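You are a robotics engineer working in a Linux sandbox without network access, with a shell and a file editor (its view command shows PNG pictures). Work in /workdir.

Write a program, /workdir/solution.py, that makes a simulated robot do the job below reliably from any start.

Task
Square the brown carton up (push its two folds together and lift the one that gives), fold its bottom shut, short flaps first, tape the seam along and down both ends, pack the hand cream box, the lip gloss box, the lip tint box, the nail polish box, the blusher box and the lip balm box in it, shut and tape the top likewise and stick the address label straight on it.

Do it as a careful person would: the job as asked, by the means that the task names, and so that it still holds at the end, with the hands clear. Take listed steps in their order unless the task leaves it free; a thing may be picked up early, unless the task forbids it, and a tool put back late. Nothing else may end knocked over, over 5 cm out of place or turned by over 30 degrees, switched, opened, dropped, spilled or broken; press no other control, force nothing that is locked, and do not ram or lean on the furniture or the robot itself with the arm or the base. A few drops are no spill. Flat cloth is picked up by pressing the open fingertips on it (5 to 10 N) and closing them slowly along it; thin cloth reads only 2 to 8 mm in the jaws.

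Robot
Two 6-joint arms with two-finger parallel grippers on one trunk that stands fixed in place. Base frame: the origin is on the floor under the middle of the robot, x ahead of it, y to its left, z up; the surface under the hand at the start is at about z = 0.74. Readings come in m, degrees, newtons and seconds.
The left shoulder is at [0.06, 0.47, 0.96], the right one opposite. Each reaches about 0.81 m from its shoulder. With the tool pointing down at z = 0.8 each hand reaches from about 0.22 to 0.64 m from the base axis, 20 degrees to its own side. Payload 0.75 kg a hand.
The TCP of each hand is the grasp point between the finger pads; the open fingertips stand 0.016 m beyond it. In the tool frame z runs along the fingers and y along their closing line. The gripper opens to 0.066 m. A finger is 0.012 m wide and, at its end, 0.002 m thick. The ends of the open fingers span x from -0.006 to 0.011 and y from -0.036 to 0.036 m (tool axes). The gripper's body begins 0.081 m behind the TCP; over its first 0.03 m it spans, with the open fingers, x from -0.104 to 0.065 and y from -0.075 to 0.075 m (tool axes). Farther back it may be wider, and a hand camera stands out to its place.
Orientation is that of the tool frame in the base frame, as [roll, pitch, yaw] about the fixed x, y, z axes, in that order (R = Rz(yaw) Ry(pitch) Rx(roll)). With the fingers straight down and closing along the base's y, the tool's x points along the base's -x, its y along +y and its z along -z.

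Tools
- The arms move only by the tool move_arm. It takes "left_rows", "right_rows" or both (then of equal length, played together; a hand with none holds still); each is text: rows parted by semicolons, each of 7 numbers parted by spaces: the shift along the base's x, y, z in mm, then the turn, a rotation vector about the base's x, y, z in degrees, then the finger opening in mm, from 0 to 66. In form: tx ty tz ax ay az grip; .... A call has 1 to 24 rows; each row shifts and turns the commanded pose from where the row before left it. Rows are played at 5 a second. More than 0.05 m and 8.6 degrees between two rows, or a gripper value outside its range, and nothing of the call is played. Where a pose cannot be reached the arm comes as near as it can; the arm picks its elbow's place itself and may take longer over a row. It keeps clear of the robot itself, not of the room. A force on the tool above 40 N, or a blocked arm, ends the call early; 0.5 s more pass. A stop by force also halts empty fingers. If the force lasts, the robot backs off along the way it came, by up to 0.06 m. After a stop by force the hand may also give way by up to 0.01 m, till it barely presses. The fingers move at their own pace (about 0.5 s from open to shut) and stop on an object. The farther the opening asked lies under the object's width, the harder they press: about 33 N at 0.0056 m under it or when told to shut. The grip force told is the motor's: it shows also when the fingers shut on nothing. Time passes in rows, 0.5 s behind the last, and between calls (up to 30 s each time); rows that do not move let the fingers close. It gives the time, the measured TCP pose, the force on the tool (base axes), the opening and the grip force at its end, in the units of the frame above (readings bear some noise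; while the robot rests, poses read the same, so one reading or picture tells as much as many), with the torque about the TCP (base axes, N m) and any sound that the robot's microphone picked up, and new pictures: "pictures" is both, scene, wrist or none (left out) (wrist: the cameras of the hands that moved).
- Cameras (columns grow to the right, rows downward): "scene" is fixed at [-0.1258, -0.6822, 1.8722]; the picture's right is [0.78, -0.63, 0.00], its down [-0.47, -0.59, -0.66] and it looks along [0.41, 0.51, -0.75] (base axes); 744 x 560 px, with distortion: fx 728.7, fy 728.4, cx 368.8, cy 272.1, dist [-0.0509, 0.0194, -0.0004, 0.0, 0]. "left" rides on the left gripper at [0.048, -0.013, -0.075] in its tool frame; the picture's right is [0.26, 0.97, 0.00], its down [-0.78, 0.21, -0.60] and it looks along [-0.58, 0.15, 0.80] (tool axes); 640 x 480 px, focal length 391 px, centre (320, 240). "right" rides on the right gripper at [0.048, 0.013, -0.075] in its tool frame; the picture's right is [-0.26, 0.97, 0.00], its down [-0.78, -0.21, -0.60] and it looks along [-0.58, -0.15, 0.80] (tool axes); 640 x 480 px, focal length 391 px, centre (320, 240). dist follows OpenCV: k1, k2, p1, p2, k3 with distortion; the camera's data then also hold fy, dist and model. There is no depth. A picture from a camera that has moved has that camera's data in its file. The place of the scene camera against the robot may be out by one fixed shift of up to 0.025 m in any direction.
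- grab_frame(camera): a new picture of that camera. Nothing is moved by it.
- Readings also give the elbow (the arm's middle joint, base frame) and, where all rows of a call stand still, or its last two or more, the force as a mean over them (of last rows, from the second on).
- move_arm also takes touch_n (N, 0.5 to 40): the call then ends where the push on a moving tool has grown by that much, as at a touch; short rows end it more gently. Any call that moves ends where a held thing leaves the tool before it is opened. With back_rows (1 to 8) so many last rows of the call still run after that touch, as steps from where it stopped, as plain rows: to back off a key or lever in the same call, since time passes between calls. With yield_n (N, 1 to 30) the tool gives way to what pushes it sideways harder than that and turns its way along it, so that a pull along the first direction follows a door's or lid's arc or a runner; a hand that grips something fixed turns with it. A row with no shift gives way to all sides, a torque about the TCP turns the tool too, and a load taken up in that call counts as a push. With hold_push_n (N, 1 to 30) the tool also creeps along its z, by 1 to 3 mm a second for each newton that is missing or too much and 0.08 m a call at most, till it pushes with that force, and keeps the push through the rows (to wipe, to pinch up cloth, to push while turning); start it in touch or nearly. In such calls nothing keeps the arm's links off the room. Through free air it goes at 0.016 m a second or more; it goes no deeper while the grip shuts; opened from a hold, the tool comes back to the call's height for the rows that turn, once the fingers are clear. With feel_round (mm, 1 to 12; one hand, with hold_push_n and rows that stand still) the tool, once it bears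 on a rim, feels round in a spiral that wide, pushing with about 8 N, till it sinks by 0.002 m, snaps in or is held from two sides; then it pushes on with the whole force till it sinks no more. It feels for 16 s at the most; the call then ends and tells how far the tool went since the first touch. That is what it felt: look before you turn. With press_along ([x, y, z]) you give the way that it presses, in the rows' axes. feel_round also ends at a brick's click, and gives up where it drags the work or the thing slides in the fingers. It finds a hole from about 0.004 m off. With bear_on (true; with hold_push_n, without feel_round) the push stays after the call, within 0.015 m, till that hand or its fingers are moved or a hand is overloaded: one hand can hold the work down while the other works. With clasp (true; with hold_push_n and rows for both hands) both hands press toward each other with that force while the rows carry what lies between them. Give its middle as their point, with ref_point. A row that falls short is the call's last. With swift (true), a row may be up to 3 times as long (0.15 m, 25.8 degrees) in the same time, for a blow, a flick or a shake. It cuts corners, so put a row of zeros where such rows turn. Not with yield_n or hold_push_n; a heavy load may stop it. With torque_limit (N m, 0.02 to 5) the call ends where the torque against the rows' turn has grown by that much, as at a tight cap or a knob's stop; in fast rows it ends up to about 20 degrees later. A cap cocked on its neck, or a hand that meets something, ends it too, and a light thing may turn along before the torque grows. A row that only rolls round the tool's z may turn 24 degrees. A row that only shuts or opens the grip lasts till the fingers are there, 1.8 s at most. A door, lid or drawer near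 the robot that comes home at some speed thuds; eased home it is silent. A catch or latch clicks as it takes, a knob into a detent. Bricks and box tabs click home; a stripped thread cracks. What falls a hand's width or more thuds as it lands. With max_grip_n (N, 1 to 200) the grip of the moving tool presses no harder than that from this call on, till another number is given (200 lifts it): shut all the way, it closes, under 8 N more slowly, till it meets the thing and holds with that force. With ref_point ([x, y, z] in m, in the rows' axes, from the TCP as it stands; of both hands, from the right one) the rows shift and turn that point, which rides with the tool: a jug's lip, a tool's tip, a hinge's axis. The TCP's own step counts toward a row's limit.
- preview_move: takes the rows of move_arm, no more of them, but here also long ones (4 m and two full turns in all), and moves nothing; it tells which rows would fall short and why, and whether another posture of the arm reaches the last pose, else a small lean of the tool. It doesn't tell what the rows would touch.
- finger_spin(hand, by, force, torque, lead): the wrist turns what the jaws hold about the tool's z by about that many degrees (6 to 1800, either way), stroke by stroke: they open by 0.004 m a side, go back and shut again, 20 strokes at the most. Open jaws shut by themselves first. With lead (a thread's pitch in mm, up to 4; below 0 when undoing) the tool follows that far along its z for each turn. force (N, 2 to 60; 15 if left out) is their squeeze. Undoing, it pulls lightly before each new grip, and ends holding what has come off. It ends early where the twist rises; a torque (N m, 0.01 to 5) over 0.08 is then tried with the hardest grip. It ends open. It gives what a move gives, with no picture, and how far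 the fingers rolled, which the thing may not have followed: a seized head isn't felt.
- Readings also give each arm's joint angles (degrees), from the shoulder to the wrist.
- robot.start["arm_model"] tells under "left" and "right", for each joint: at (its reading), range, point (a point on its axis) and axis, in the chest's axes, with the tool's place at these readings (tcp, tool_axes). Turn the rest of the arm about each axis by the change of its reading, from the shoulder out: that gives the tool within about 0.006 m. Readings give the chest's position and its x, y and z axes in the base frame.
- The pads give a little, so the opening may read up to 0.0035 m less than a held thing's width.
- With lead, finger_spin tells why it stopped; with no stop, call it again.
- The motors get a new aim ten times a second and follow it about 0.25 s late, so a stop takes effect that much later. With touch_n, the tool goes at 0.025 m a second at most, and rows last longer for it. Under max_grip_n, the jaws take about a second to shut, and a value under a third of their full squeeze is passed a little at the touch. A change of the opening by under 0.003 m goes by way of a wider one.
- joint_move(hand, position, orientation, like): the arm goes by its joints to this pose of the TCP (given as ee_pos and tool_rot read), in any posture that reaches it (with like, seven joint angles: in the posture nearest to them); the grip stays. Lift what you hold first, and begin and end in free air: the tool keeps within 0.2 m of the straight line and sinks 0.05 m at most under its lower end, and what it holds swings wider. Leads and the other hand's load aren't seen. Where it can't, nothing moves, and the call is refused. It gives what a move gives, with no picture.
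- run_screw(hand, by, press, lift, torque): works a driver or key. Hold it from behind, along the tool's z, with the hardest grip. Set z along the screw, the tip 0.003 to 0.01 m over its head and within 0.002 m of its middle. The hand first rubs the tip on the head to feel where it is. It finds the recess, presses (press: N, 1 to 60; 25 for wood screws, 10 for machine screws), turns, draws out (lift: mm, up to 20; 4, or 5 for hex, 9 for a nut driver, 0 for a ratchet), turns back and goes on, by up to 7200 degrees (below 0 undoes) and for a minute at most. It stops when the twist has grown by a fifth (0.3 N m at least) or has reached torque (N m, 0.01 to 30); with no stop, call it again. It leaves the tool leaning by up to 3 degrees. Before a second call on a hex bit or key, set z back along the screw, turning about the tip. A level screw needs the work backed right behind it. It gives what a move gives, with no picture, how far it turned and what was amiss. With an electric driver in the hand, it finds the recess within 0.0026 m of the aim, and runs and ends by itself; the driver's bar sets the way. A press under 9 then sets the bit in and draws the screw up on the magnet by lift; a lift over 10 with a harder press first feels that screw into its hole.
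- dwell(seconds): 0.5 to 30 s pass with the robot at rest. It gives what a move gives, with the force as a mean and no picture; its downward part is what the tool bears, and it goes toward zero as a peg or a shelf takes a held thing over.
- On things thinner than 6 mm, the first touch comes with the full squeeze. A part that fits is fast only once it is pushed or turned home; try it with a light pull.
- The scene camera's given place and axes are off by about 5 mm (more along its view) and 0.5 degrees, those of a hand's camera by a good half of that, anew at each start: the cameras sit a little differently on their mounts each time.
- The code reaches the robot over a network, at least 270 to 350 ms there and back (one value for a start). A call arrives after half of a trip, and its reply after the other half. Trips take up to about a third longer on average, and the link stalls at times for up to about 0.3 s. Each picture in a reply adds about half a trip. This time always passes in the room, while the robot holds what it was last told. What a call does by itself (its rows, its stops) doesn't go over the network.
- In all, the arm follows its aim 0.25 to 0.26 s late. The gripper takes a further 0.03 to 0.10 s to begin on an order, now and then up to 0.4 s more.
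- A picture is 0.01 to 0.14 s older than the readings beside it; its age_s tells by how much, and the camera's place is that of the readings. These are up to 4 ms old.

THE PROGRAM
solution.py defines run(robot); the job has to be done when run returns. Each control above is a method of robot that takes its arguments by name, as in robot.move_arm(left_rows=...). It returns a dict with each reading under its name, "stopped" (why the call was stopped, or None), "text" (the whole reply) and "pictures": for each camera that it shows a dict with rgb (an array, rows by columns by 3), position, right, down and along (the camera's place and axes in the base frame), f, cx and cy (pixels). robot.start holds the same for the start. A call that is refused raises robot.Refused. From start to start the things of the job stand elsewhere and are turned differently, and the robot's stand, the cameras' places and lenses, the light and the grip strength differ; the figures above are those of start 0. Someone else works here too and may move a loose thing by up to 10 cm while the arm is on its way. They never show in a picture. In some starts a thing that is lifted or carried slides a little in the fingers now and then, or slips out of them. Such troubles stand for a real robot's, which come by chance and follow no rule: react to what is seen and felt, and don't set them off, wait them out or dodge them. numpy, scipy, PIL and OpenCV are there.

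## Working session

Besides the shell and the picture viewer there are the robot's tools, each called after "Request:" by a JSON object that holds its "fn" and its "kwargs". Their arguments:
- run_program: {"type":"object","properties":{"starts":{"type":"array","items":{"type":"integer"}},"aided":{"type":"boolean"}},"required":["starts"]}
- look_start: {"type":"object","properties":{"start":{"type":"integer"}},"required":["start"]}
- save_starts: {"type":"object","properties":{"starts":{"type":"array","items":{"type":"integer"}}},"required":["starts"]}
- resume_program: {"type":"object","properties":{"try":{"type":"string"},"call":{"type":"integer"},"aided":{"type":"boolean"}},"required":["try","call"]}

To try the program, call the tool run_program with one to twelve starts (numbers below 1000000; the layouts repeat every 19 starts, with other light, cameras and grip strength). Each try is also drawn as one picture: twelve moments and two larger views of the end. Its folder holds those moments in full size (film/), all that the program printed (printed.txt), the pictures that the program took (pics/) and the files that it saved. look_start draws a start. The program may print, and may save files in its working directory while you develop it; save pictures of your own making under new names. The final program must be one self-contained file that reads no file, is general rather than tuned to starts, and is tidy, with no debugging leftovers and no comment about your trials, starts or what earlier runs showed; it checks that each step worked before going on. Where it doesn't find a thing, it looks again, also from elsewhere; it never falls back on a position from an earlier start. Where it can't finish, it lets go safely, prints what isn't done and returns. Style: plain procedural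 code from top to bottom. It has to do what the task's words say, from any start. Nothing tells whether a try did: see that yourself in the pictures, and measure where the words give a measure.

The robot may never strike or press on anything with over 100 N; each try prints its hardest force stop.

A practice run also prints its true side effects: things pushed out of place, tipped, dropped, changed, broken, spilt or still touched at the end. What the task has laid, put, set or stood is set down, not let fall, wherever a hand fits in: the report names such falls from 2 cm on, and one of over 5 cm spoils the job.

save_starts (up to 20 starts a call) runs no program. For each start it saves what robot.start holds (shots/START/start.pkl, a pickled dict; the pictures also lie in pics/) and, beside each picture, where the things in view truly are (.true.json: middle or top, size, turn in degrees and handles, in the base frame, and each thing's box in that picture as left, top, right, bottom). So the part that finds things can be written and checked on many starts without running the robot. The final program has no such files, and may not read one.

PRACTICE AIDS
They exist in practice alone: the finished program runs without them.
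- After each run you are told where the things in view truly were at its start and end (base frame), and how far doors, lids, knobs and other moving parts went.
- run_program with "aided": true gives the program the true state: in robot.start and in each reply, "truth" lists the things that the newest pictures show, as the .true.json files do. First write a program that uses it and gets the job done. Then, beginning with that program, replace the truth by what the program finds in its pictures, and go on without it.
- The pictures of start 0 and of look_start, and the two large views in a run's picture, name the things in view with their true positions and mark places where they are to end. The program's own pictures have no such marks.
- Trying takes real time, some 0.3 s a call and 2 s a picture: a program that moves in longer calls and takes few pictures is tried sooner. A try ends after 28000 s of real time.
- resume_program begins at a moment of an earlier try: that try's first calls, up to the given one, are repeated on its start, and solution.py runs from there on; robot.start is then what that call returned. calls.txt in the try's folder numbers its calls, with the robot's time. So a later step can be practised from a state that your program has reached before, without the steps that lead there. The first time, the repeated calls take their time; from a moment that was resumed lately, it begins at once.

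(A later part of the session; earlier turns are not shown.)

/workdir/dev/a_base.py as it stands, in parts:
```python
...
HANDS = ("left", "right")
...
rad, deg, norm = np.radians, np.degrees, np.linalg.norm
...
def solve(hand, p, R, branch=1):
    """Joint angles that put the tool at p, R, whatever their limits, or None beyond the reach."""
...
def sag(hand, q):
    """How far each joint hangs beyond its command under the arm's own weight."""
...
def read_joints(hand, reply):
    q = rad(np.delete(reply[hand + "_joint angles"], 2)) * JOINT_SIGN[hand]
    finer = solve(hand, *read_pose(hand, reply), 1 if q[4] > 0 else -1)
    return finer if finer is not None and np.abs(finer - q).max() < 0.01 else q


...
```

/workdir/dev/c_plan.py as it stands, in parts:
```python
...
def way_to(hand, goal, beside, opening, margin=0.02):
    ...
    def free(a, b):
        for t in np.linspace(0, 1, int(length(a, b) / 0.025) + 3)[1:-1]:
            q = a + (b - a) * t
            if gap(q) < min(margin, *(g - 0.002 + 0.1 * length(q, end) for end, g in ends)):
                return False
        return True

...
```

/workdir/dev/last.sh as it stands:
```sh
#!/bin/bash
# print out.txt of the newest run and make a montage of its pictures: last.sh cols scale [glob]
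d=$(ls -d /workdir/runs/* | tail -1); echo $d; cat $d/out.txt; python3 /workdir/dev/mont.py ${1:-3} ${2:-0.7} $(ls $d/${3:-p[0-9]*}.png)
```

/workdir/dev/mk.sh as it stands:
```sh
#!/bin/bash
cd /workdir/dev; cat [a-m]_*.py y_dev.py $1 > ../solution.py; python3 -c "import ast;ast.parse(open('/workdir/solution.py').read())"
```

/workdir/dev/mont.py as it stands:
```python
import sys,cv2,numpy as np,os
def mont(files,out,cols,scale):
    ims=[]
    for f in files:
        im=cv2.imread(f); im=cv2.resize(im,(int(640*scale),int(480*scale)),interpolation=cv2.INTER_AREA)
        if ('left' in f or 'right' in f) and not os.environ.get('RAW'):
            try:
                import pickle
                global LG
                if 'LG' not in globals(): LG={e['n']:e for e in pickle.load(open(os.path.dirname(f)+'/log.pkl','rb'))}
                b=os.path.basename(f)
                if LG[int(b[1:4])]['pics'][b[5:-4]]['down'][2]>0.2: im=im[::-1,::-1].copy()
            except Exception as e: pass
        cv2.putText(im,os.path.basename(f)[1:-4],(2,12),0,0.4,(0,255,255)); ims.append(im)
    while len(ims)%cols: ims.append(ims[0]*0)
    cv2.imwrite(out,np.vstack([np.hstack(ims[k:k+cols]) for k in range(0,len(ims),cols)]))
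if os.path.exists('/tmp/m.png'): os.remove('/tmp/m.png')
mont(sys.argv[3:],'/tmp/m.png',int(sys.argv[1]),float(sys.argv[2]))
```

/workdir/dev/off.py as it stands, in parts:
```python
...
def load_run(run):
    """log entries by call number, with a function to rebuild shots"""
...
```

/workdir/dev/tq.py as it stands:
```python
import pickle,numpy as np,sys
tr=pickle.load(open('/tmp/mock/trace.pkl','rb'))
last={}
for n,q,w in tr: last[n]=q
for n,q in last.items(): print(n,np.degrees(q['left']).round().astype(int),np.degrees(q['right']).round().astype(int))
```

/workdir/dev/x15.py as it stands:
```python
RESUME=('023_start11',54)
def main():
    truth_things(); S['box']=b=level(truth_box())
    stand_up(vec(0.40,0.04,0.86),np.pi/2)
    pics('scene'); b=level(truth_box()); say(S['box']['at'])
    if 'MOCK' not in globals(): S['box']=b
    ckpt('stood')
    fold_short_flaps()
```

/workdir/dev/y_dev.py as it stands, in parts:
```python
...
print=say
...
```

```bash
cd /workdir/dev; sed -i 's/g - 0.002 + 0.1 \* length(q, end)/g - 0.004 + 0.05 * length(q, end)/' c_plan.py
./mk.sh x15.py; WHY=1 timeout 100 python3 mock.py | head -20; python3 tq.py
```

```text
   box [0.477 0.125 0.814] X [-0.05 -1.    0.  ] Y [ 1.   -0.05 -0.  ] shear 92 flaps [ 0. -0.  0.  0.  0.  0.  0.  0.] rms 0.6
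   box [0.477 0.125 0.814] X [-0.05 -1.    0.  ] Y [ 1.   -0.05 -0.  ] shear 92 flaps [ 0. -0.  0.  0.  0.  0.  0.  0.] rms 0.6
   box [0.477 0.125 0.814] X [-0.05 -1.    0.  ] Y [ 1.   -0.05 -0.  ] shear 92 flaps [ 0. -0.  0.  0.  0.  0.  0.  0.] rms 0.6
   box [0.477 0.125 0.814] X [-0.05 -1.    0.  ] Y [ 1.   -0.05 -0.  ] shear 92 flaps [ 0. -0.  0.  0.  0.  0.  0.  0.] rms 0.6
   box [0.477 0.125 0.814] X [-0.05 -1.    0.  ] Y [ 1.   -0.05 -0.  ] shear 92 flaps [ 0. -0.  0.  0.  0.  0.  0.  0.] rms 0.6
   box [0.477 0.125 0.814] X [-0.05 -1.    0.  ] Y [ 1.   -0.05 -0.  ] shear 92 flaps [ 0. -0.  0.  0.  0.  0.  0.  0.] rms 0.6
   box [0.477 0.125 0.814] X [-0.05 -1.    0.  ] Y [ 1.   -0.05 -0.  ] shear 92 flaps [ 0. -0.  0.  0.  0.  0.  0.  0.] rms 0.6
   box [0.477 0.125 0.814] X [-0.05 -1.    0.  ] Y [ 1.   -0.05 -0.  ] shear 92 flaps [ 0. -0.  0.  0.  0.  0.  0.  0.] rms 0.6
[0.4  0.04 0.86]
CKPT stood call 71 t 24.7
0.004320876718887839
   box [0.477 0.125 0.814] X [-0.05 -1.    0.  ] Y [ 1.   -0.05 -0.  ] shear 92 flaps [ 0. -0.  0.  0.  0.  0.  0.  0.] rms 0.6
   box [0.477 0.125 0.814] X [-0.05 -1.    0.  ] Y [ 1.   -0.05 -0.  ] shear 92 flaps [ 0. -0.  0.  0.  0.  0.  0.  0.] rms 0.6
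   box [0.477 0.125 0.814] X [-0.05 -1.    0.  ] Y [ 1.   -0.05 -0.  ] shear 92 flaps [ 0. -0.  0.  0.  0.  0.  0.  0.] rms 0.6
   box [0.477 0.125 0.814] X [-0.05 -1.    0.  ] Y [ 1.   -0.05 -0.  ] shear 92 flaps [ 0. -0.  0.  0.  0.  0.  0.  0.] rms 0.6
   box [0.477 0.125 0.814] X [-0.05 -1.    0.  ] Y [ 1.   -0.05 -0.  ] shear 92 flaps [ 0. -0.  0.  0.  0.  0.  0.  0.] rms 0.6
   box [0.477 0.125 0.814] X [-0.05 -1.    0.  ] Y [ 1.   -0.05 -0.  ] shear 92 flaps [ 0. -0.  0.  0.  0.  0.  0.  0.] rms 0.6
   box [0.477 0.125 0.814] X [-0.05 -1.    0.  ] Y [ 1.   -0.05 -0.  ] shear 92 flaps [ 0. -0.  0.  0.  0.  0.  0.  0.] rms 0.6
   box [0.477 0.125 0.814] X [-0.05 -1.    0.  ] Y [ 1.   -0.05 -0.  ] shear 92 flaps [ 0. -0.  0.  0.  0.  0.  0.  0.] rms 0.6
   box [0.477 0.125 0.814] X [-0.05 -1.    0.  ] Y [ 1.   -0.05 -0.  ] shear 92 flaps [ 0. -0.  0.  0.  0.  0.  0.  0.] rms 0.6
55 [ -84  -23  129  125   83 -100] [ -7 -23 112  -2  93  -6]
56 [-71  32 140 127  86 -82] [ -7 -23 112  -2  93  -6]
57 [-64  33 133 133  81 -79] [ -7 -23 112  -2  93  -6]
58 [-64  33 133 133  81 -79] [ -7 -23 112  -2  93  -6]
59 [-64  20 132 128  63 -71] [ -7 -23 112  -2  93  -6]
61 [-57   5 112  67  28 -10] [ -7 -23 112  -2  93  -6]
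63 [-48  16  80   2  50  46] [ -7 -23 112  -2  93  -6]
65 [-40  42  40 -20  84  51] [ -7 -23 112  -2  93  -6]
67 [-40  40  45 -20  80  52] [ -7 -23 112  -2  93  -6]
69 [-40  40  45 -20  80  52] [ -7 -23 112  -2  93  -6]
70 [-39  38  40 -20  87  51] [ -7 -23 112  -2  93  -6]
72 [-29   9 101 -35  57  75] [ 39  18  87  27  60 -64]
73 [-32  11  97 -34  57  70] [ 41  21  82  25  61 -60]
74 [-35  13  94 -33  56  68] [ 44  24  78  24  61 -58]
75 [-36  16  93 -33  54  67] [ 45  26  77  24  60 -57]
76 [-38  18  92 -33  52  66] [ 46  28  75  24  58 -56]
77 [-38  20  94 -35  50  68] [ 46  30  77  25  56 -57]
78 [-37  20  96 -36  48  71] [ 46  30  79  26  54 -59]
79 [-37  20  98 -37  47  72] [ 45  30  81  27  52 -61]
80 [-36  20  99 -38  46  74] [ 44  29  84  28  51 -63]
82 [-28   5  96 -33  64  71] [ 38  15  83  25  67 -61]
```

Request:
{"fn": "resume_program", "kwargs": {"try": "023_start11", "call": 54, "aided": true}}

```text
start 11: the program ran to its end; ended at 178 s after 28 calls; force stops 2, the hardest at 48 N; side effects: none; picture: runs/028_start11/film.png
truly, at the start (base frame, m): brown carton middle [0.466, 0.104, 0.742], turned -91.0 degrees; hand cream box middle [0.587, 0.385, 0.762], turned -92.0 degrees; brown carton inside top [0.424, 0.105, 0.813], turned -91.0 degrees; lip gloss box middle [0.589, 0.46, 0.758], turned -92.0 degrees; lip tint box middle [0.445, 0.313, 0.759], turned -92.0 degrees; nail polish box middle [0.585, 0.31, 0.762], turned -92.0 degrees; blusher box middle [0.447, 0.388, 0.757], turned -92.0 degrees; lip balm box middle [0.449, 0.463, 0.758], turned -92.0 degrees; address label middle [0.441, -0.398, 0.82], turned -84.0 degrees; brown carton back bottom flap middle [0.379, -0.034, 0.751], turned to 0.0 degrees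 (shut 90.0, open 0.0); brown carton front bottom flap middle [0.382, 0.106, 0.742], turned to 0.0 degrees (shut 90.0, open 0.0); brown carton right bottom flap middle [0.382, -0.064, 0.744], turned to -0.0 degrees (shut 90.0, open 0.0); brown carton left bottom flap middle [0.387, 0.136, 0.748], turned to 0.0 degrees (shut 90.0, open 0.0); brown carton back wall middle [0.463, -0.036, 0.751], turned to 178.0 degrees (shut 90.0, open 0.0); brown carton right wall middle [0.462, -0.067, 0.744], turned to 2.0 degrees (shut 90.0, open 0.0); brown carton left wall middle [0.467, 0.134, 0.748], turned to 2.0 degrees (shut 90.0, open 0.0)
truly, at the end (base frame, m): brown carton middle [0.328, 0.051, 0.859], turned -91.0 degrees; hand cream box middle [0.587, 0.385, 0.762], turned -92.0 degrees; lip gloss box middle [0.589, 0.46, 0.758], turned -92.0 degrees; lip tint box middle [0.445, 0.313, 0.759], turned -92.0 degrees; nail polish box middle [0.585, 0.31, 0.762], turned -92.0 degrees; blusher box middle [0.447, 0.388, 0.757], turned -92.0 degrees; lip balm box middle [0.449, 0.463, 0.758], turned -92.0 degrees; address label middle [0.441, -0.398, 0.82], turned -84.0 degrees; brown carton left bottom flap middle [0.4, 0.118, 0.922], turned to 57.5 degrees (shut 90.0, open 0.0); brown carton right bottom flap middle [0.4, -0.021, 0.91], turned to 79.5 degrees (shut 90.0, open 0.0); brown carton right wall middle [0.398, -0.056, 0.859], turned to 87.4 degrees (shut 90.0, open 0.0); brown carton left wall middle [0.402, 0.148, 0.859], turned to 87.4 degrees (shut 90.0, open 0.0); brown carton back bottom flap middle [0.471, 0.041, 0.943], turned to 1.2 degrees (shut 90.0, open 0.0); brown carton front bottom flap middle [0.327, 0.051, 0.943], turned to -1.4 degrees (shut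 90.0, open 0.0); brown carton back wall middle [0.472, 0.041, 0.859], turned to 92.6 degrees (shut 90.0, open 0.0); brown carton right top flap middle [0.398, -0.056, 0.779], turned to 0.0 degrees (shut 90.0, open 0.0)
truly, parts that move: brown carton back bottom flap turns from 90 (shut) to 0 (open) degrees: 0 at the start, -2.8 to 1.2 on the way, 1.2 at the end; brown carton front bottom flap turns from 90 (shut) to 0 (open) degrees: 0 at the start, -2.7 to 0.4 on the way, -1.4 at the end; brown carton right bottom flap turns from 90 (shut) to 0 (open) degrees: -0 at the start, -0 to 131.2 on the way, 79.5 at the end; brown carton left bottom flap turns from 90 (shut) to 0 (open) degrees: 0 at the start, 0 to 107.4 on the way, 57.5 at the end; brown carton back wall turns from 90 (shut) to 0 (open) degrees: 178 at the start, 45 to 178 on the way, 92.6 at the end; brown carton right wall turns from 90 (shut) to 0 (open) degrees: 2 at the start, 2 to 135 on the way, 87.4 at the end; brown carton left wall turns from 90 (shut) to 0 (open) degrees: 2 at the start, 2 to 135 on the way, 87.4 at the end; brown carton left top flap turns from 90 (shut) to 0 (open) degrees: 0 at the start, 0 to 0 on the way, 0 at the end
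```

```bash
cd /workdir/dev; ./last.sh 3 0.7 | cut -c1-220
```

```text
/workdir/runs/028_start11
   box [0.477 0.125 0.814] X [-0.04 -1.    0.  ] Y [ 1.   -0.04  0.  ] shear 92 flaps [ 0. -0.  0.  0.  0.  0.  0.  0.] rms 0.6
 #58 l t 144.0 p [0.37  0.133 0.894] err [ 5.6 -2.1  8.8] [0.9 0.6 0.4] F [-2.4, 3.3, 3.4] [-0.08, -0.19, -0.03] w 0.0024
   box [0.474 0.127 0.82 ] X [-0.04 -1.   -0.01] Y [ 1.   -0.04 -0.04] shear 91 flaps [ 0. -0.  1.  0.  0.  0.  0.  0.] rms 0.6
 #60 l t 145.3 p [0.374 0.124 0.928] err [ 4.2 -1.2  6.3] [1.1 0.8 0.5] F [-0.6, 0.7, -8.8] [-0.05, -0.1, -0.03] w 0.0025
   box [0.466 0.122 0.838] X [-0.03 -1.   -0.01] Y [ 0.98 -0.03 -0.19] shear 91 flaps [ 0. -0.  0.  0.  0.  0.  0.  0.] rms 0.6
 #62 l t 147.7 p [0.403 0.095 1.004] err [ 5.9 -1.8  4.5] [1.6 0.6 0.2] F [1.8, -3.1, -6.1] [0.17, -0.02, 0.17] w 0.0025
   box [0.445 0.097 0.881] X [-0.02 -1.   -0.02] Y [ 0.79 -0.   -0.61] shear 90 flaps [ 0. -0.  0.  0.  0.  0.  0.  0.] rms 0.6
 #64 l t 150.1 p [0.441 0.069 1.031] err [ 5.3 -1.2  8.4] [ 1.   0.8 -0.1] F [-8.1, 8.6, -3.6] [-0.09, -0.12, 0.02] w 0.0025
   box [0.423 0.072 0.902] X [-0.02 -1.   -0.02] Y [ 0.44  0.01 -0.9 ] shear 90 flaps [ 0. -0. -0.  0.  0.  0.  0.  0.] rms 0.6
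 #66 l t 152.6 p [0.477 0.042 0.998] err [ 5.6 -2.5 11.1] [ 0.4  0.8 -0.1] F [-15.0, 12.6, -6.0] [-0.05, -0.25, 0.06] w 0.0025
   box [0.403 0.046 0.89 ] X [-0.01 -1.   -0.02] Y [ 0.01  0.02 -1.  ] shear 89 flaps [ 0. -0. -1.  0.  0.  0.  0.  0.] rms 0.7
 #68 l t 154.3 p [0.477 0.042 0.97 ] err [ 5.6 -2.5  1.3] [ 1.   1.5 -0.3] F [21.4, -18.7, 3.1] [0.18, 0.12, -0.11] w 0.0025
   box [0.403 0.047 0.862] X [-0.01 -1.   -0.02] Y [ 0.01  0.02 -1.  ] shear 89 flaps [ 0. -0. -2.  0.  0.  0.  0.  0.] rms 0.5
   box [0.404 0.049 0.859] X [-0.01 -1.   -0.  ] Y [ 0. -0. -1.] shear 89 flaps [ 0. -0. -1.  0.  0.  0.  0.  0.] rms 0.6
[0.4  0.04 0.86]
CKPT stood call 71 t 158.2
0.004199162458858527
 #73 l t 164.4 p [0.41  0.161 0.979] err [ 4.8 -0.5  8.3] [ 0.3  0.7 -0.4] F [-7.9, 6.1, -1.1] [-0.03, 0.13, -0.07] w 0.0
 #73 r t 164.4 p [ 0.404 -0.066  0.965] err [ 1.3 -1.8 -5.8] [ 0.4 -0.3 -0.3] F [-9.1, -8.7, -2.1] [0.26, -0.2, -0.18] w 0.0002
   box [0.404 0.046 0.859] X [-0.01 -1.   -0.  ] Y [ 0.  0. -1.] shear 89 flaps [ 0.  2. -1.  2.  0.  0.  0.  0.] rms 0.7
 #74 l t 165.9 p [0.417 0.146 0.974] err [12.5  7.9  7.8] [0.8 0.4 0.5] F [-8.6, 10.5, -1.9] [-0.07, -0.02, 0.07] w 0.0
 #74 r t 165.9 p [ 0.413 -0.051  0.961] err [ 9.2 -9.9 -4.8] [ 0.2 -0.4 -1.4] F [-9.8, -12.7, -0.8] [0.29, -0.21, -0.16] w 0.0002
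   box [0.406 0.052 0.859] X [-0.01 -1.   -0.  ] Y [-0.  0. -1.] shear 85 flaps [ 0. 14. -1. 21.  0.  0.  0.  0.] rms 0.5
 #75 l t 167.2 p [0.416 0.131 0.964] err [12.3  7.4  9.7] [0.8 0.3 0.3] F [-9.0, 10.6, 0.5] [0.1, 0.21, -0.21] w 0.0
 #75 r t 167.2 p [ 0.415 -0.035  0.954] err [10.8 -9.  -0.5] [ 0.7 -0.7 -1.7] F [-5.8, -9.5, 3.3] [-0.1, 0.33, 0.06] w 0.0002
   box [0.407 0.054 0.859] X [-0.02 -1.    0.  ] Y [-0. -0. -1.] shear 84 flaps [-2. 34. -1. 39.  0.  0.  0.  0.] rms 0.4
 #76 l t 168.4 p [0.418 0.119 0.953] err [13.9  7.1 11.9] [0.7 0.5 0.6] F [-8.7, 9.7, 2.2] [0.22, 0.15, -0.19] w 0.0
 #76 r t 168.4 p [ 0.416 -0.023  0.942] err [11.3 -8.5  1.7] [ 0.8 -0.9 -1.7] F [-7.5, -13.1, 4.6] [-0.06, 0.24, 0.07] w 0.0002
   box [0.408 0.053 0.859] X [-0.03 -1.   -0.  ] Y [-0.  0. -1.] shear 85 flaps [-3. 56. -3. 55.  0.  0.  0.  0.] rms 0.6
 #77 l t 169.7 p [0.417 0.111 0.936] err [13.7  3.9 12.8] [ 0.2 -0.1  0.6] F [2.5, 2.1, 6.8] [0.24, 0.12, -0.18] w 0.0
 #77 r t 169.7 p [ 0.414 -0.015  0.928] err [ 9.5 -4.7  5.7] [ 1.2 -1.2 -1.2] F [1.7, -2.6, 10.0] [-0.27, 0.11, 0.1] w 0.0002
   box [0.407 0.055 0.859] X [-0.03 -1.   -0.  ] Y [ 0.  0. -1.] shear 87 flaps [-1. 82. -2. 76.  0.  0.  0.  0.] rms 0.7
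 #78 l t 170.9 p [0.412 0.11  0.924] err [ 8.3 -3.  15.5] [-0.3 -0.1 -0.6] F [2.8, -1.6, 8.8] [0.14, 0.07, -0.16] w 0.0
 #78 r t 170.9 p [ 0.407 -0.014  0.914] err [2.8 2.3 4.8] [ 1.4 -1.  -0.5] F [3.0, 3.3, 8.5] [-0.2, 0.09, 0.13] w 0.0002
   box [0.402 0.056 0.859] X [-0.03 -1.   -0.  ] Y [-0.  0. -1.] shear 87 flaps [ -1. 106.  -2.  89.   0.   0.   0.   0.] rms 0.7
 #79 l t 172.2 p [0.41  0.113 0.915] err [ 5.8 -6.4 14.1] [-0.2  0.2 -1.1] F [2.4, -2.8, 7.8] [0.09, 0.11, -0.13] w 0.0
 #79 r t 172.2 p [ 0.405 -0.014  0.909] err [0.4 7.9 8.2] [ 2.  -1.7  0.6] F [8.7, 11.0, 9.0] [-0.37, -0.13, 0.14] w 0.0002
   box [0.402 0.055 0.859] X [-0.03 -1.   -0.  ] Y [ 0.  0. -1.] shear 87 flaps [ -1. 114.  -1. 101.   0.   0.   0.   0.] rms 0.7
 #80 l t 173.4 p [0.408 0.116 0.91 ] err [  3.9 -10.7  15.4] [-0.6 -0.6 -2.4] F [7.4, -8.2, 7.6] [0.43, -0.25, -0.29] w 0.0
 #80 r t 173.4 p [ 0.402 -0.022  0.902] err [-2.3  8.2  7.6] [ 2.  -0.9  0.3] F [5.5, 9.3, 4.3] [-0.08, 0.25, 0.11] w 0.0002
   box [0.403 0.055 0.859] X [-0.03 -1.    0.  ] Y [-0. -0. -1.] shear 87 flaps [ -1. 131.   1. 107.   0.   0.   0.   0.] rms 0.5
   box [0.405 0.049 0.859] X [-0.02 -1.    0.  ] Y [ 0. -0. -1.] shear 87 flaps [-1. 80.  1. 58.  0.  0.  0.  0.] rms 0.7
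CKPT end call 82 t 177.1
```

View /tmp/m.png

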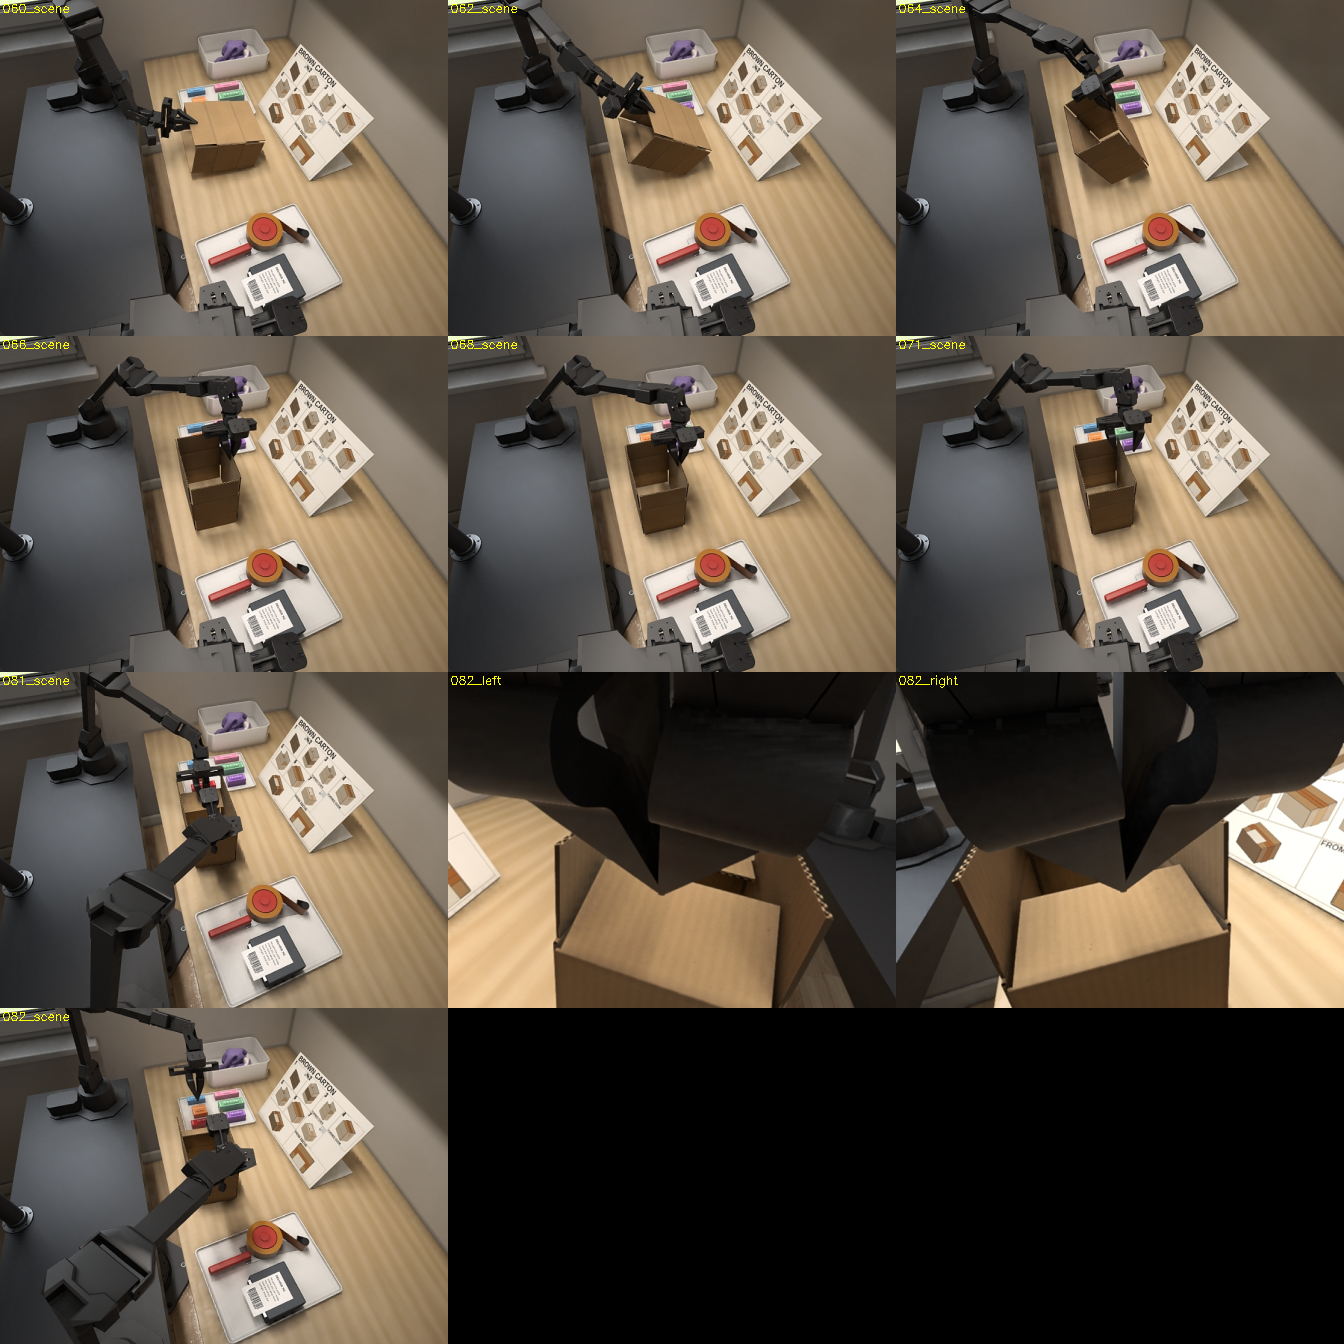

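```bash
cd /workdir/dev; cat z_sag.py; cat > /tmp/d.py <<'EOF'
exec(open('/workdir/dev/off.py').read())
L,shot=load_run('028')
for n,e in L.items():
    if e['name']!='move_arm': continue
    for h in HANDS:
        if h+'_rows' in e['args']:
            q=read_joints(h,e['r']); qc=solve(h,*e['command'][h])
            print(n,h[0],'q',deg(q).round(),'err',deg(q+e['offset'][h]-e['q'][h]).round(2),'raw',deg(q-qc).round(2),'sag',deg(sag(h,q)).round(2),'drag',e['drag'][h].round(1))
EOF
python3 /tmp/d.py
```

```text
exec(open('/workdir/dev/off.py').read())
d=sorted(glob.glob('/workdir/runs/*'))[-1]; print(open(d+'/out.txt').read()[-600:])
L,_=load_run(d.split('/')[-1][:3]); rows=[]
for n,e in L.items():
    if e['r']['stopped'] or 'out of reach' in e['r']['text']: continue
    for h in HANDS:
        qc=solve(h,*e['command'][h]); qm=read_joints(h,e['r']); rows.append((h,qm,qm-qc,e['drag'][h],qm+e['offset'][h]-e['q'][h],n))
def feats(h,q):
    p,R,P,A=chain(h,q); F=np.zeros((6,6))
    for i,(at,j) in enumerate(((P[2],2),(P[3],3),(P[3]+0.1*R[:,2],6))): F[:j,i]=-np.cross(A,at-P)[:j,2]
    F[:,3]=-np.cross(A,R[:,0]*0.1)[:,2]
    return F
for j in range(6):
    X=np.array([[*feats(h,q)[j][:4],dr[j],1] for h,q,e,dr,_,n in rows]); y=deg(np.array([r[2][j] for r in rows]))
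    c=np.linalg.lstsq(X.T@X+1e-4*np.eye(6),X.T@y,rcond=None)[0]; r=y-X@c
    big=np.array([r_[5]%2==0 for r_ in rows])
    print(j,c.round(2),'rms',r.std().round(2),r[big].std().round(2),'max',abs(r).max().round(2),'old rms',deg(np.sqrt(np.mean([r[4][j]**2 for r in rows]))).round(2))
55 l q [-84. -24. 128. 124.  79. -98.] err [ 0.81 -0.76 -1.69 -0.33 -3.6   1.84] raw [ 0.69 -0.93 -1.42 -0.75 -3.63  1.66] sag [ 0.    0.36  0.63 -0.26 -0.09 -0.  ] drag [ 1.   1.   1.   1.  -0.3  1. ]
55 r q [ -7. -23. 114.  -2.  91.  -5.] err [ 0.23 -0.51  1.04 -0.14 -1.54  0.64] raw [ 0.35  0.39  1.31  0.03 -1.74  0.82] sag [ 0.    0.37  0.62  0.01 -0.01 -0.  ] drag [-1. -1.  1. -1.  1. -1.]
56 l q [-70.  29. 139. 126.  82. -79.] err [ 0.62 -2.85 -0.48 -0.42 -2.92  2.94] raw [ 0.5  -2.66 -0.68 -0.62 -3.37  2.76] sag [ 0.    0.71  0.18 -0.05 -0.25  0.  ] drag [1. 1. 1. 1. 1. 1.]
56 r q [ -7. -23. 114.  -2.  91.  -5.] err [ 0.21 -0.61  1.16 -0.16 -1.36  0.71] raw [ 0.33  0.3   1.43  0.01 -1.56  0.89] sag [ 0.    0.37  0.62  0.01 -0.01 -0.  ] drag [-1. -1.  1. -1.  1. -1.]
57 l q [-64.  31. 133. 132.  78. -77.] err [ 0.63 -2.3  -0.34 -0.24 -2.67  2.39] raw [ 0.51 -2.04  0.22 -0.46 -2.73  2.21] sag [ 0.    0.78  0.23 -0.07 -0.25  0.  ] drag [ 1.  1. -1.  1. -1.  1.]
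58 l q [-64.  31. 133. 132.  78. -77.] err [ 0.62 -2.25 -0.5  -0.31 -2.95  2.49] raw [ 0.5  -1.99  0.06 -0.53 -3.    2.31] sag [ 0.    0.78  0.24 -0.07 -0.25 -0.  ] drag [ 1.  1. -1.  1. -1.  1.]
59 l q [-63.  19. 132. 125.  61. -68.] err [ 0.4  -1.5  -1.03 -1.81 -2.69  3.27] raw [ 0.28 -0.22 -0.33 -1.74 -2.72  3.09] sag [ 0.    0.75  0.37 -0.12 -0.23 -0.  ] drag [ 1. -1. -1. -1. -1.  1.]
61 l q [-57.   6. 110.  61.  30.  -3.] err [ 0.48  0.68 -2.63 -5.8   1.19  7.08] raw [ 0.36  1.99 -1.67 -5.76  1.4   6.9 ] sag [ 0.    0.8   0.62 -0.13  0.04  0.  ] drag [ 1. -1. -1. -1. -1.  1.]
63 l q [-47.  18.  77.   2.  54.  47.] err [ 0.42  1.35 -4.06 -0.65  3.84  1.24] raw [ 0.3   1.8  -3.04 -0.51  3.78  1.06] sag [ 0.    1.    0.67 -0.01  0.13 -0.  ] drag [ 1.  1. -1. -1.  1.  1.]
65 l q [-40.  47.  30. -19.  91.  49.] err [  0.26   4.78 -11.12  -0.16   7.    -1.6 ] raw [  0.14   5.49 -10.13   0.1    6.86  -1.42] sag [0.   1.27 0.62 0.11 0.05 0.  ] drag [ 1.  1. -1. -1.  1. -1.]
67 l q [-40.  47.  37. -20.  86.  51.] err [ 0.29  4.61 -8.96 -0.16  6.06 -1.13] raw [ 0.17  6.38 -8.67  0.1   6.32 -1.31] sag [ 0.    1.27  0.63  0.11  0.05 -0.  ] drag [ 1. -1.  1. -1. -1.  1.]
69 l q [-40.  46.  37. -20.  86.  51.] err [ 0.29  4.01 -8.22 -0.34  5.55 -0.76] raw [ 0.17  5.79 -7.93 -0.08  5.8  -0.94] sag [ 0.    1.27  0.63  0.11  0.05 -0.  ] drag [ 1. -1.  1. -1. -1.  1.]
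70 l q [-39.  46.  29. -20.  94.  49.] err [  0.16   6.09 -12.11  -0.53   7.5   -2.06] raw [  0.04   7.83 -11.13  -0.27   7.36  -1.88] sag [ 0.    1.25  0.62  0.11  0.05 -0.  ] drag [ 1. -1. -1. -1.  1. -1.]
72 l q [-27.  11.  97. -35.  63.  78.] err [ 0.08  0.52 -3.05  0.97  3.11 -1.39] raw [-0.04  0.83 -2.8   1.28  3.34 -1.57] sag [0.   0.85 0.61 0.16 0.02 0.  ] drag [ 1.  1.  1. -1. -1.  1.]
72 r q [ 40.  19.  89.  26.  57. -60.] err [ 0.03 -0.22  1.34  0.4  -1.53 -0.61] raw [-0.09  0.23  2.32  0.11 -1.27 -0.43] sag [ 0.    0.97  0.62 -0.12  0.05 -0.  ] drag [ 1.  1. -1.  1. -1. -1.]
73 l q [-30.  13.  94. -34.  63.  74.] err [ 0.37  0.81 -2.93  0.61  2.9  -0.91] raw [ 0.49  1.16 -1.97  0.58  3.01 -0.73] sag [ 0.    0.88  0.62  0.16  0.03 -0.  ] drag [-1.   1.  -1.   1.  -0.4 -1. ]
73 r q [ 42.  22.  84.  24.  58. -57.] err [-0.26 -0.08  1.41  0.6  -1.65 -0.96] raw [-0.38  0.41  2.39  0.65 -1.78 -1.14] sag [ 0.    1.01  0.63 -0.11  0.06 -0.  ] drag [ 1.  1. -1. -1.  1.  1.]
74 l q [-31.  15.  91. -33.  62.  72.] err [ 1.57  0.89 -3.14  1.19  3.07 -0.84] raw [ 1.69  1.26 -2.18  1.15  3.31 -0.66] sag [ 0.    0.92  0.62  0.15  0.03 -0.  ] drag [-1.  1. -1.  1. -1. -1.]
74 r q [ 43.  25.  80.  23.  58. -54.] err [-1.36 -0.34  1.54  0.25 -1.47 -0.73] raw [-1.48  0.19  2.53  0.31 -1.6  -0.91] sag [ 0.    1.05  0.63 -0.11  0.07 -0.  ] drag [ 1.  1. -1. -1.  1.  1.]
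75 l q [-33.  17.  90. -33.  60.  71.] err [ 1.52  0.72 -3.32  1.33  3.41 -0.85] raw [ 1.64  1.12 -2.36  1.32  3.65 -0.67] sag [ 0.    0.95  0.62  0.15  0.04 -0.  ] drag [-1.   1.  -1.   0.8 -1.  -1. ]
75 r q [ 44.  27.  77.  23.  57. -53.] err [-1.39 -0.61  1.35  0.35 -1.66 -0.53] raw [-1.51 -0.05  2.33  0.4  -1.38 -0.71] sag [ 0.    1.08  0.63 -0.11  0.07  0.  ] drag [ 1.  1. -1. -1. -1.  1.]
76 l q [-34.  19.  89. -33.  58.  70.] err [ 1.63  0.7  -3.76  1.43  3.81 -1.43] raw [ 1.75  1.13 -2.81  1.65  4.06 -1.25] sag [ 0.    0.97  0.61  0.15  0.04 -0.  ] drag [-1.   1.  -1.  -0.5 -1.  -1. ]
76 r q [ 45.  30.  76.  23.  56. -52.] err [-1.37 -0.77  1.28  0.36 -1.69 -0.5 ] raw [-1.49 -0.18  2.26  0.42 -1.41 -0.68] sag [ 0.    1.11  0.63 -0.1   0.07 -0.  ] drag [ 1.  1. -1. -1. -1.  1.]
77 l q [-35.  21.  90. -34.  55.  71.] err [ 1.31  0.44 -3.44  1.31  2.96 -1.31] raw [ 1.43  0.87 -3.2   1.61  3.2  -1.49] sag [ 0.    0.98  0.6   0.14  0.04 -0.  ] drag [-1.  1.  1. -1. -1.  1.]
77 r q [ 46.  31.  76.  24.  54. -53.] err [-0.97 -0.85  0.77  0.42 -1.54 -0.57] raw [-1.09 -0.24  1.05  0.14 -1.26 -0.39] sag [ 0.    1.12  0.63 -0.1   0.07 -0.  ] drag [ 1.  1.  1.  1. -1. -1.]
78 l q [-35.  21.  92. -36.  53.  74.] err [ 0.5   0.25 -3.54  0.81  3.13 -0.91] raw [ 0.38  0.68 -3.31  1.11  3.37 -1.09] sag [ 0.    0.98  0.59  0.14  0.03 -0.  ] drag [ 1.  1.  1. -1. -1.  1.]
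78 r q [ 46.  32.  78.  25.  51. -55.] err [-0.07 -0.55  0.51  0.81 -1.61 -0.61] raw [ 0.03  0.04  0.78  0.53 -1.34 -0.43] sag [ 0.    1.12  0.62 -0.1   0.07 -0.  ] drag [-0.8  1.   1.   1.  -1.  -1. ]
79 l q [-35.  22.  94. -37.  52.  76.] err [ 0.02  0.5  -3.74  0.94  3.3  -1.08] raw [-0.1   0.93 -3.52  1.23  3.54 -1.26] sag [ 0.    0.98  0.59  0.14  0.03 -0.  ] drag [ 1.  1.  1. -1. -1.  1.]
79 r q [ 46.  31.  80.  26.  50. -58.] err [ 0.45 -0.55  0.05  1.2  -1.79 -1.54] raw [ 0.57  0.59  0.31  0.92 -1.52 -1.36] sag [ 0.    1.11  0.61 -0.11  0.07  0.  ] drag [-1. -0.  1.  1. -1. -1.]
80 l q [-35.  22.  95. -38.  51.  79.] err [-0.49  0.43 -3.81  0.72  3.1   0.02] raw [-0.61  1.16 -3.6   1.01  3.33 -0.16] sag [ 0.    0.97  0.58  0.14  0.02 -0.  ] drag [ 1.   0.4  1.  -1.  -1.   1. ]
80 r q [ 46.  31.  82.  28.  49. -59.] err [ 0.57 -0.59  0.19  1.57 -1.42 -1.18] raw [ 0.69  1.05  0.44  1.29 -1.16 -1.  ] sag [ 0.    1.1   0.6  -0.11  0.06 -0.  ] drag [-1. -1.  1.  1. -1. -1.]
82 l q [-26.   9.  92. -33.  69.  75.] err [-0.06  1.45 -3.37  0.63  2.8  -1.17] raw [-0.18  2.8  -2.4   0.61  2.64 -0.99] sag [ 0.    0.84  0.63  0.17  0.03 -0.  ] drag [ 1. -1. -1.  1.  1. -1.]
82 r q [ 39.  17.  85.  24.  63. -57.] err [-0.27  0.29  1.03  0.49 -1.23 -0.32] raw [-0.15  1.77  2.02  0.53 -1.36 -0.5 ] sag [ 0.    0.95  0.63 -0.12  0.06  0.  ] drag [-1. -1. -1. -1.  1.  1.]
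```

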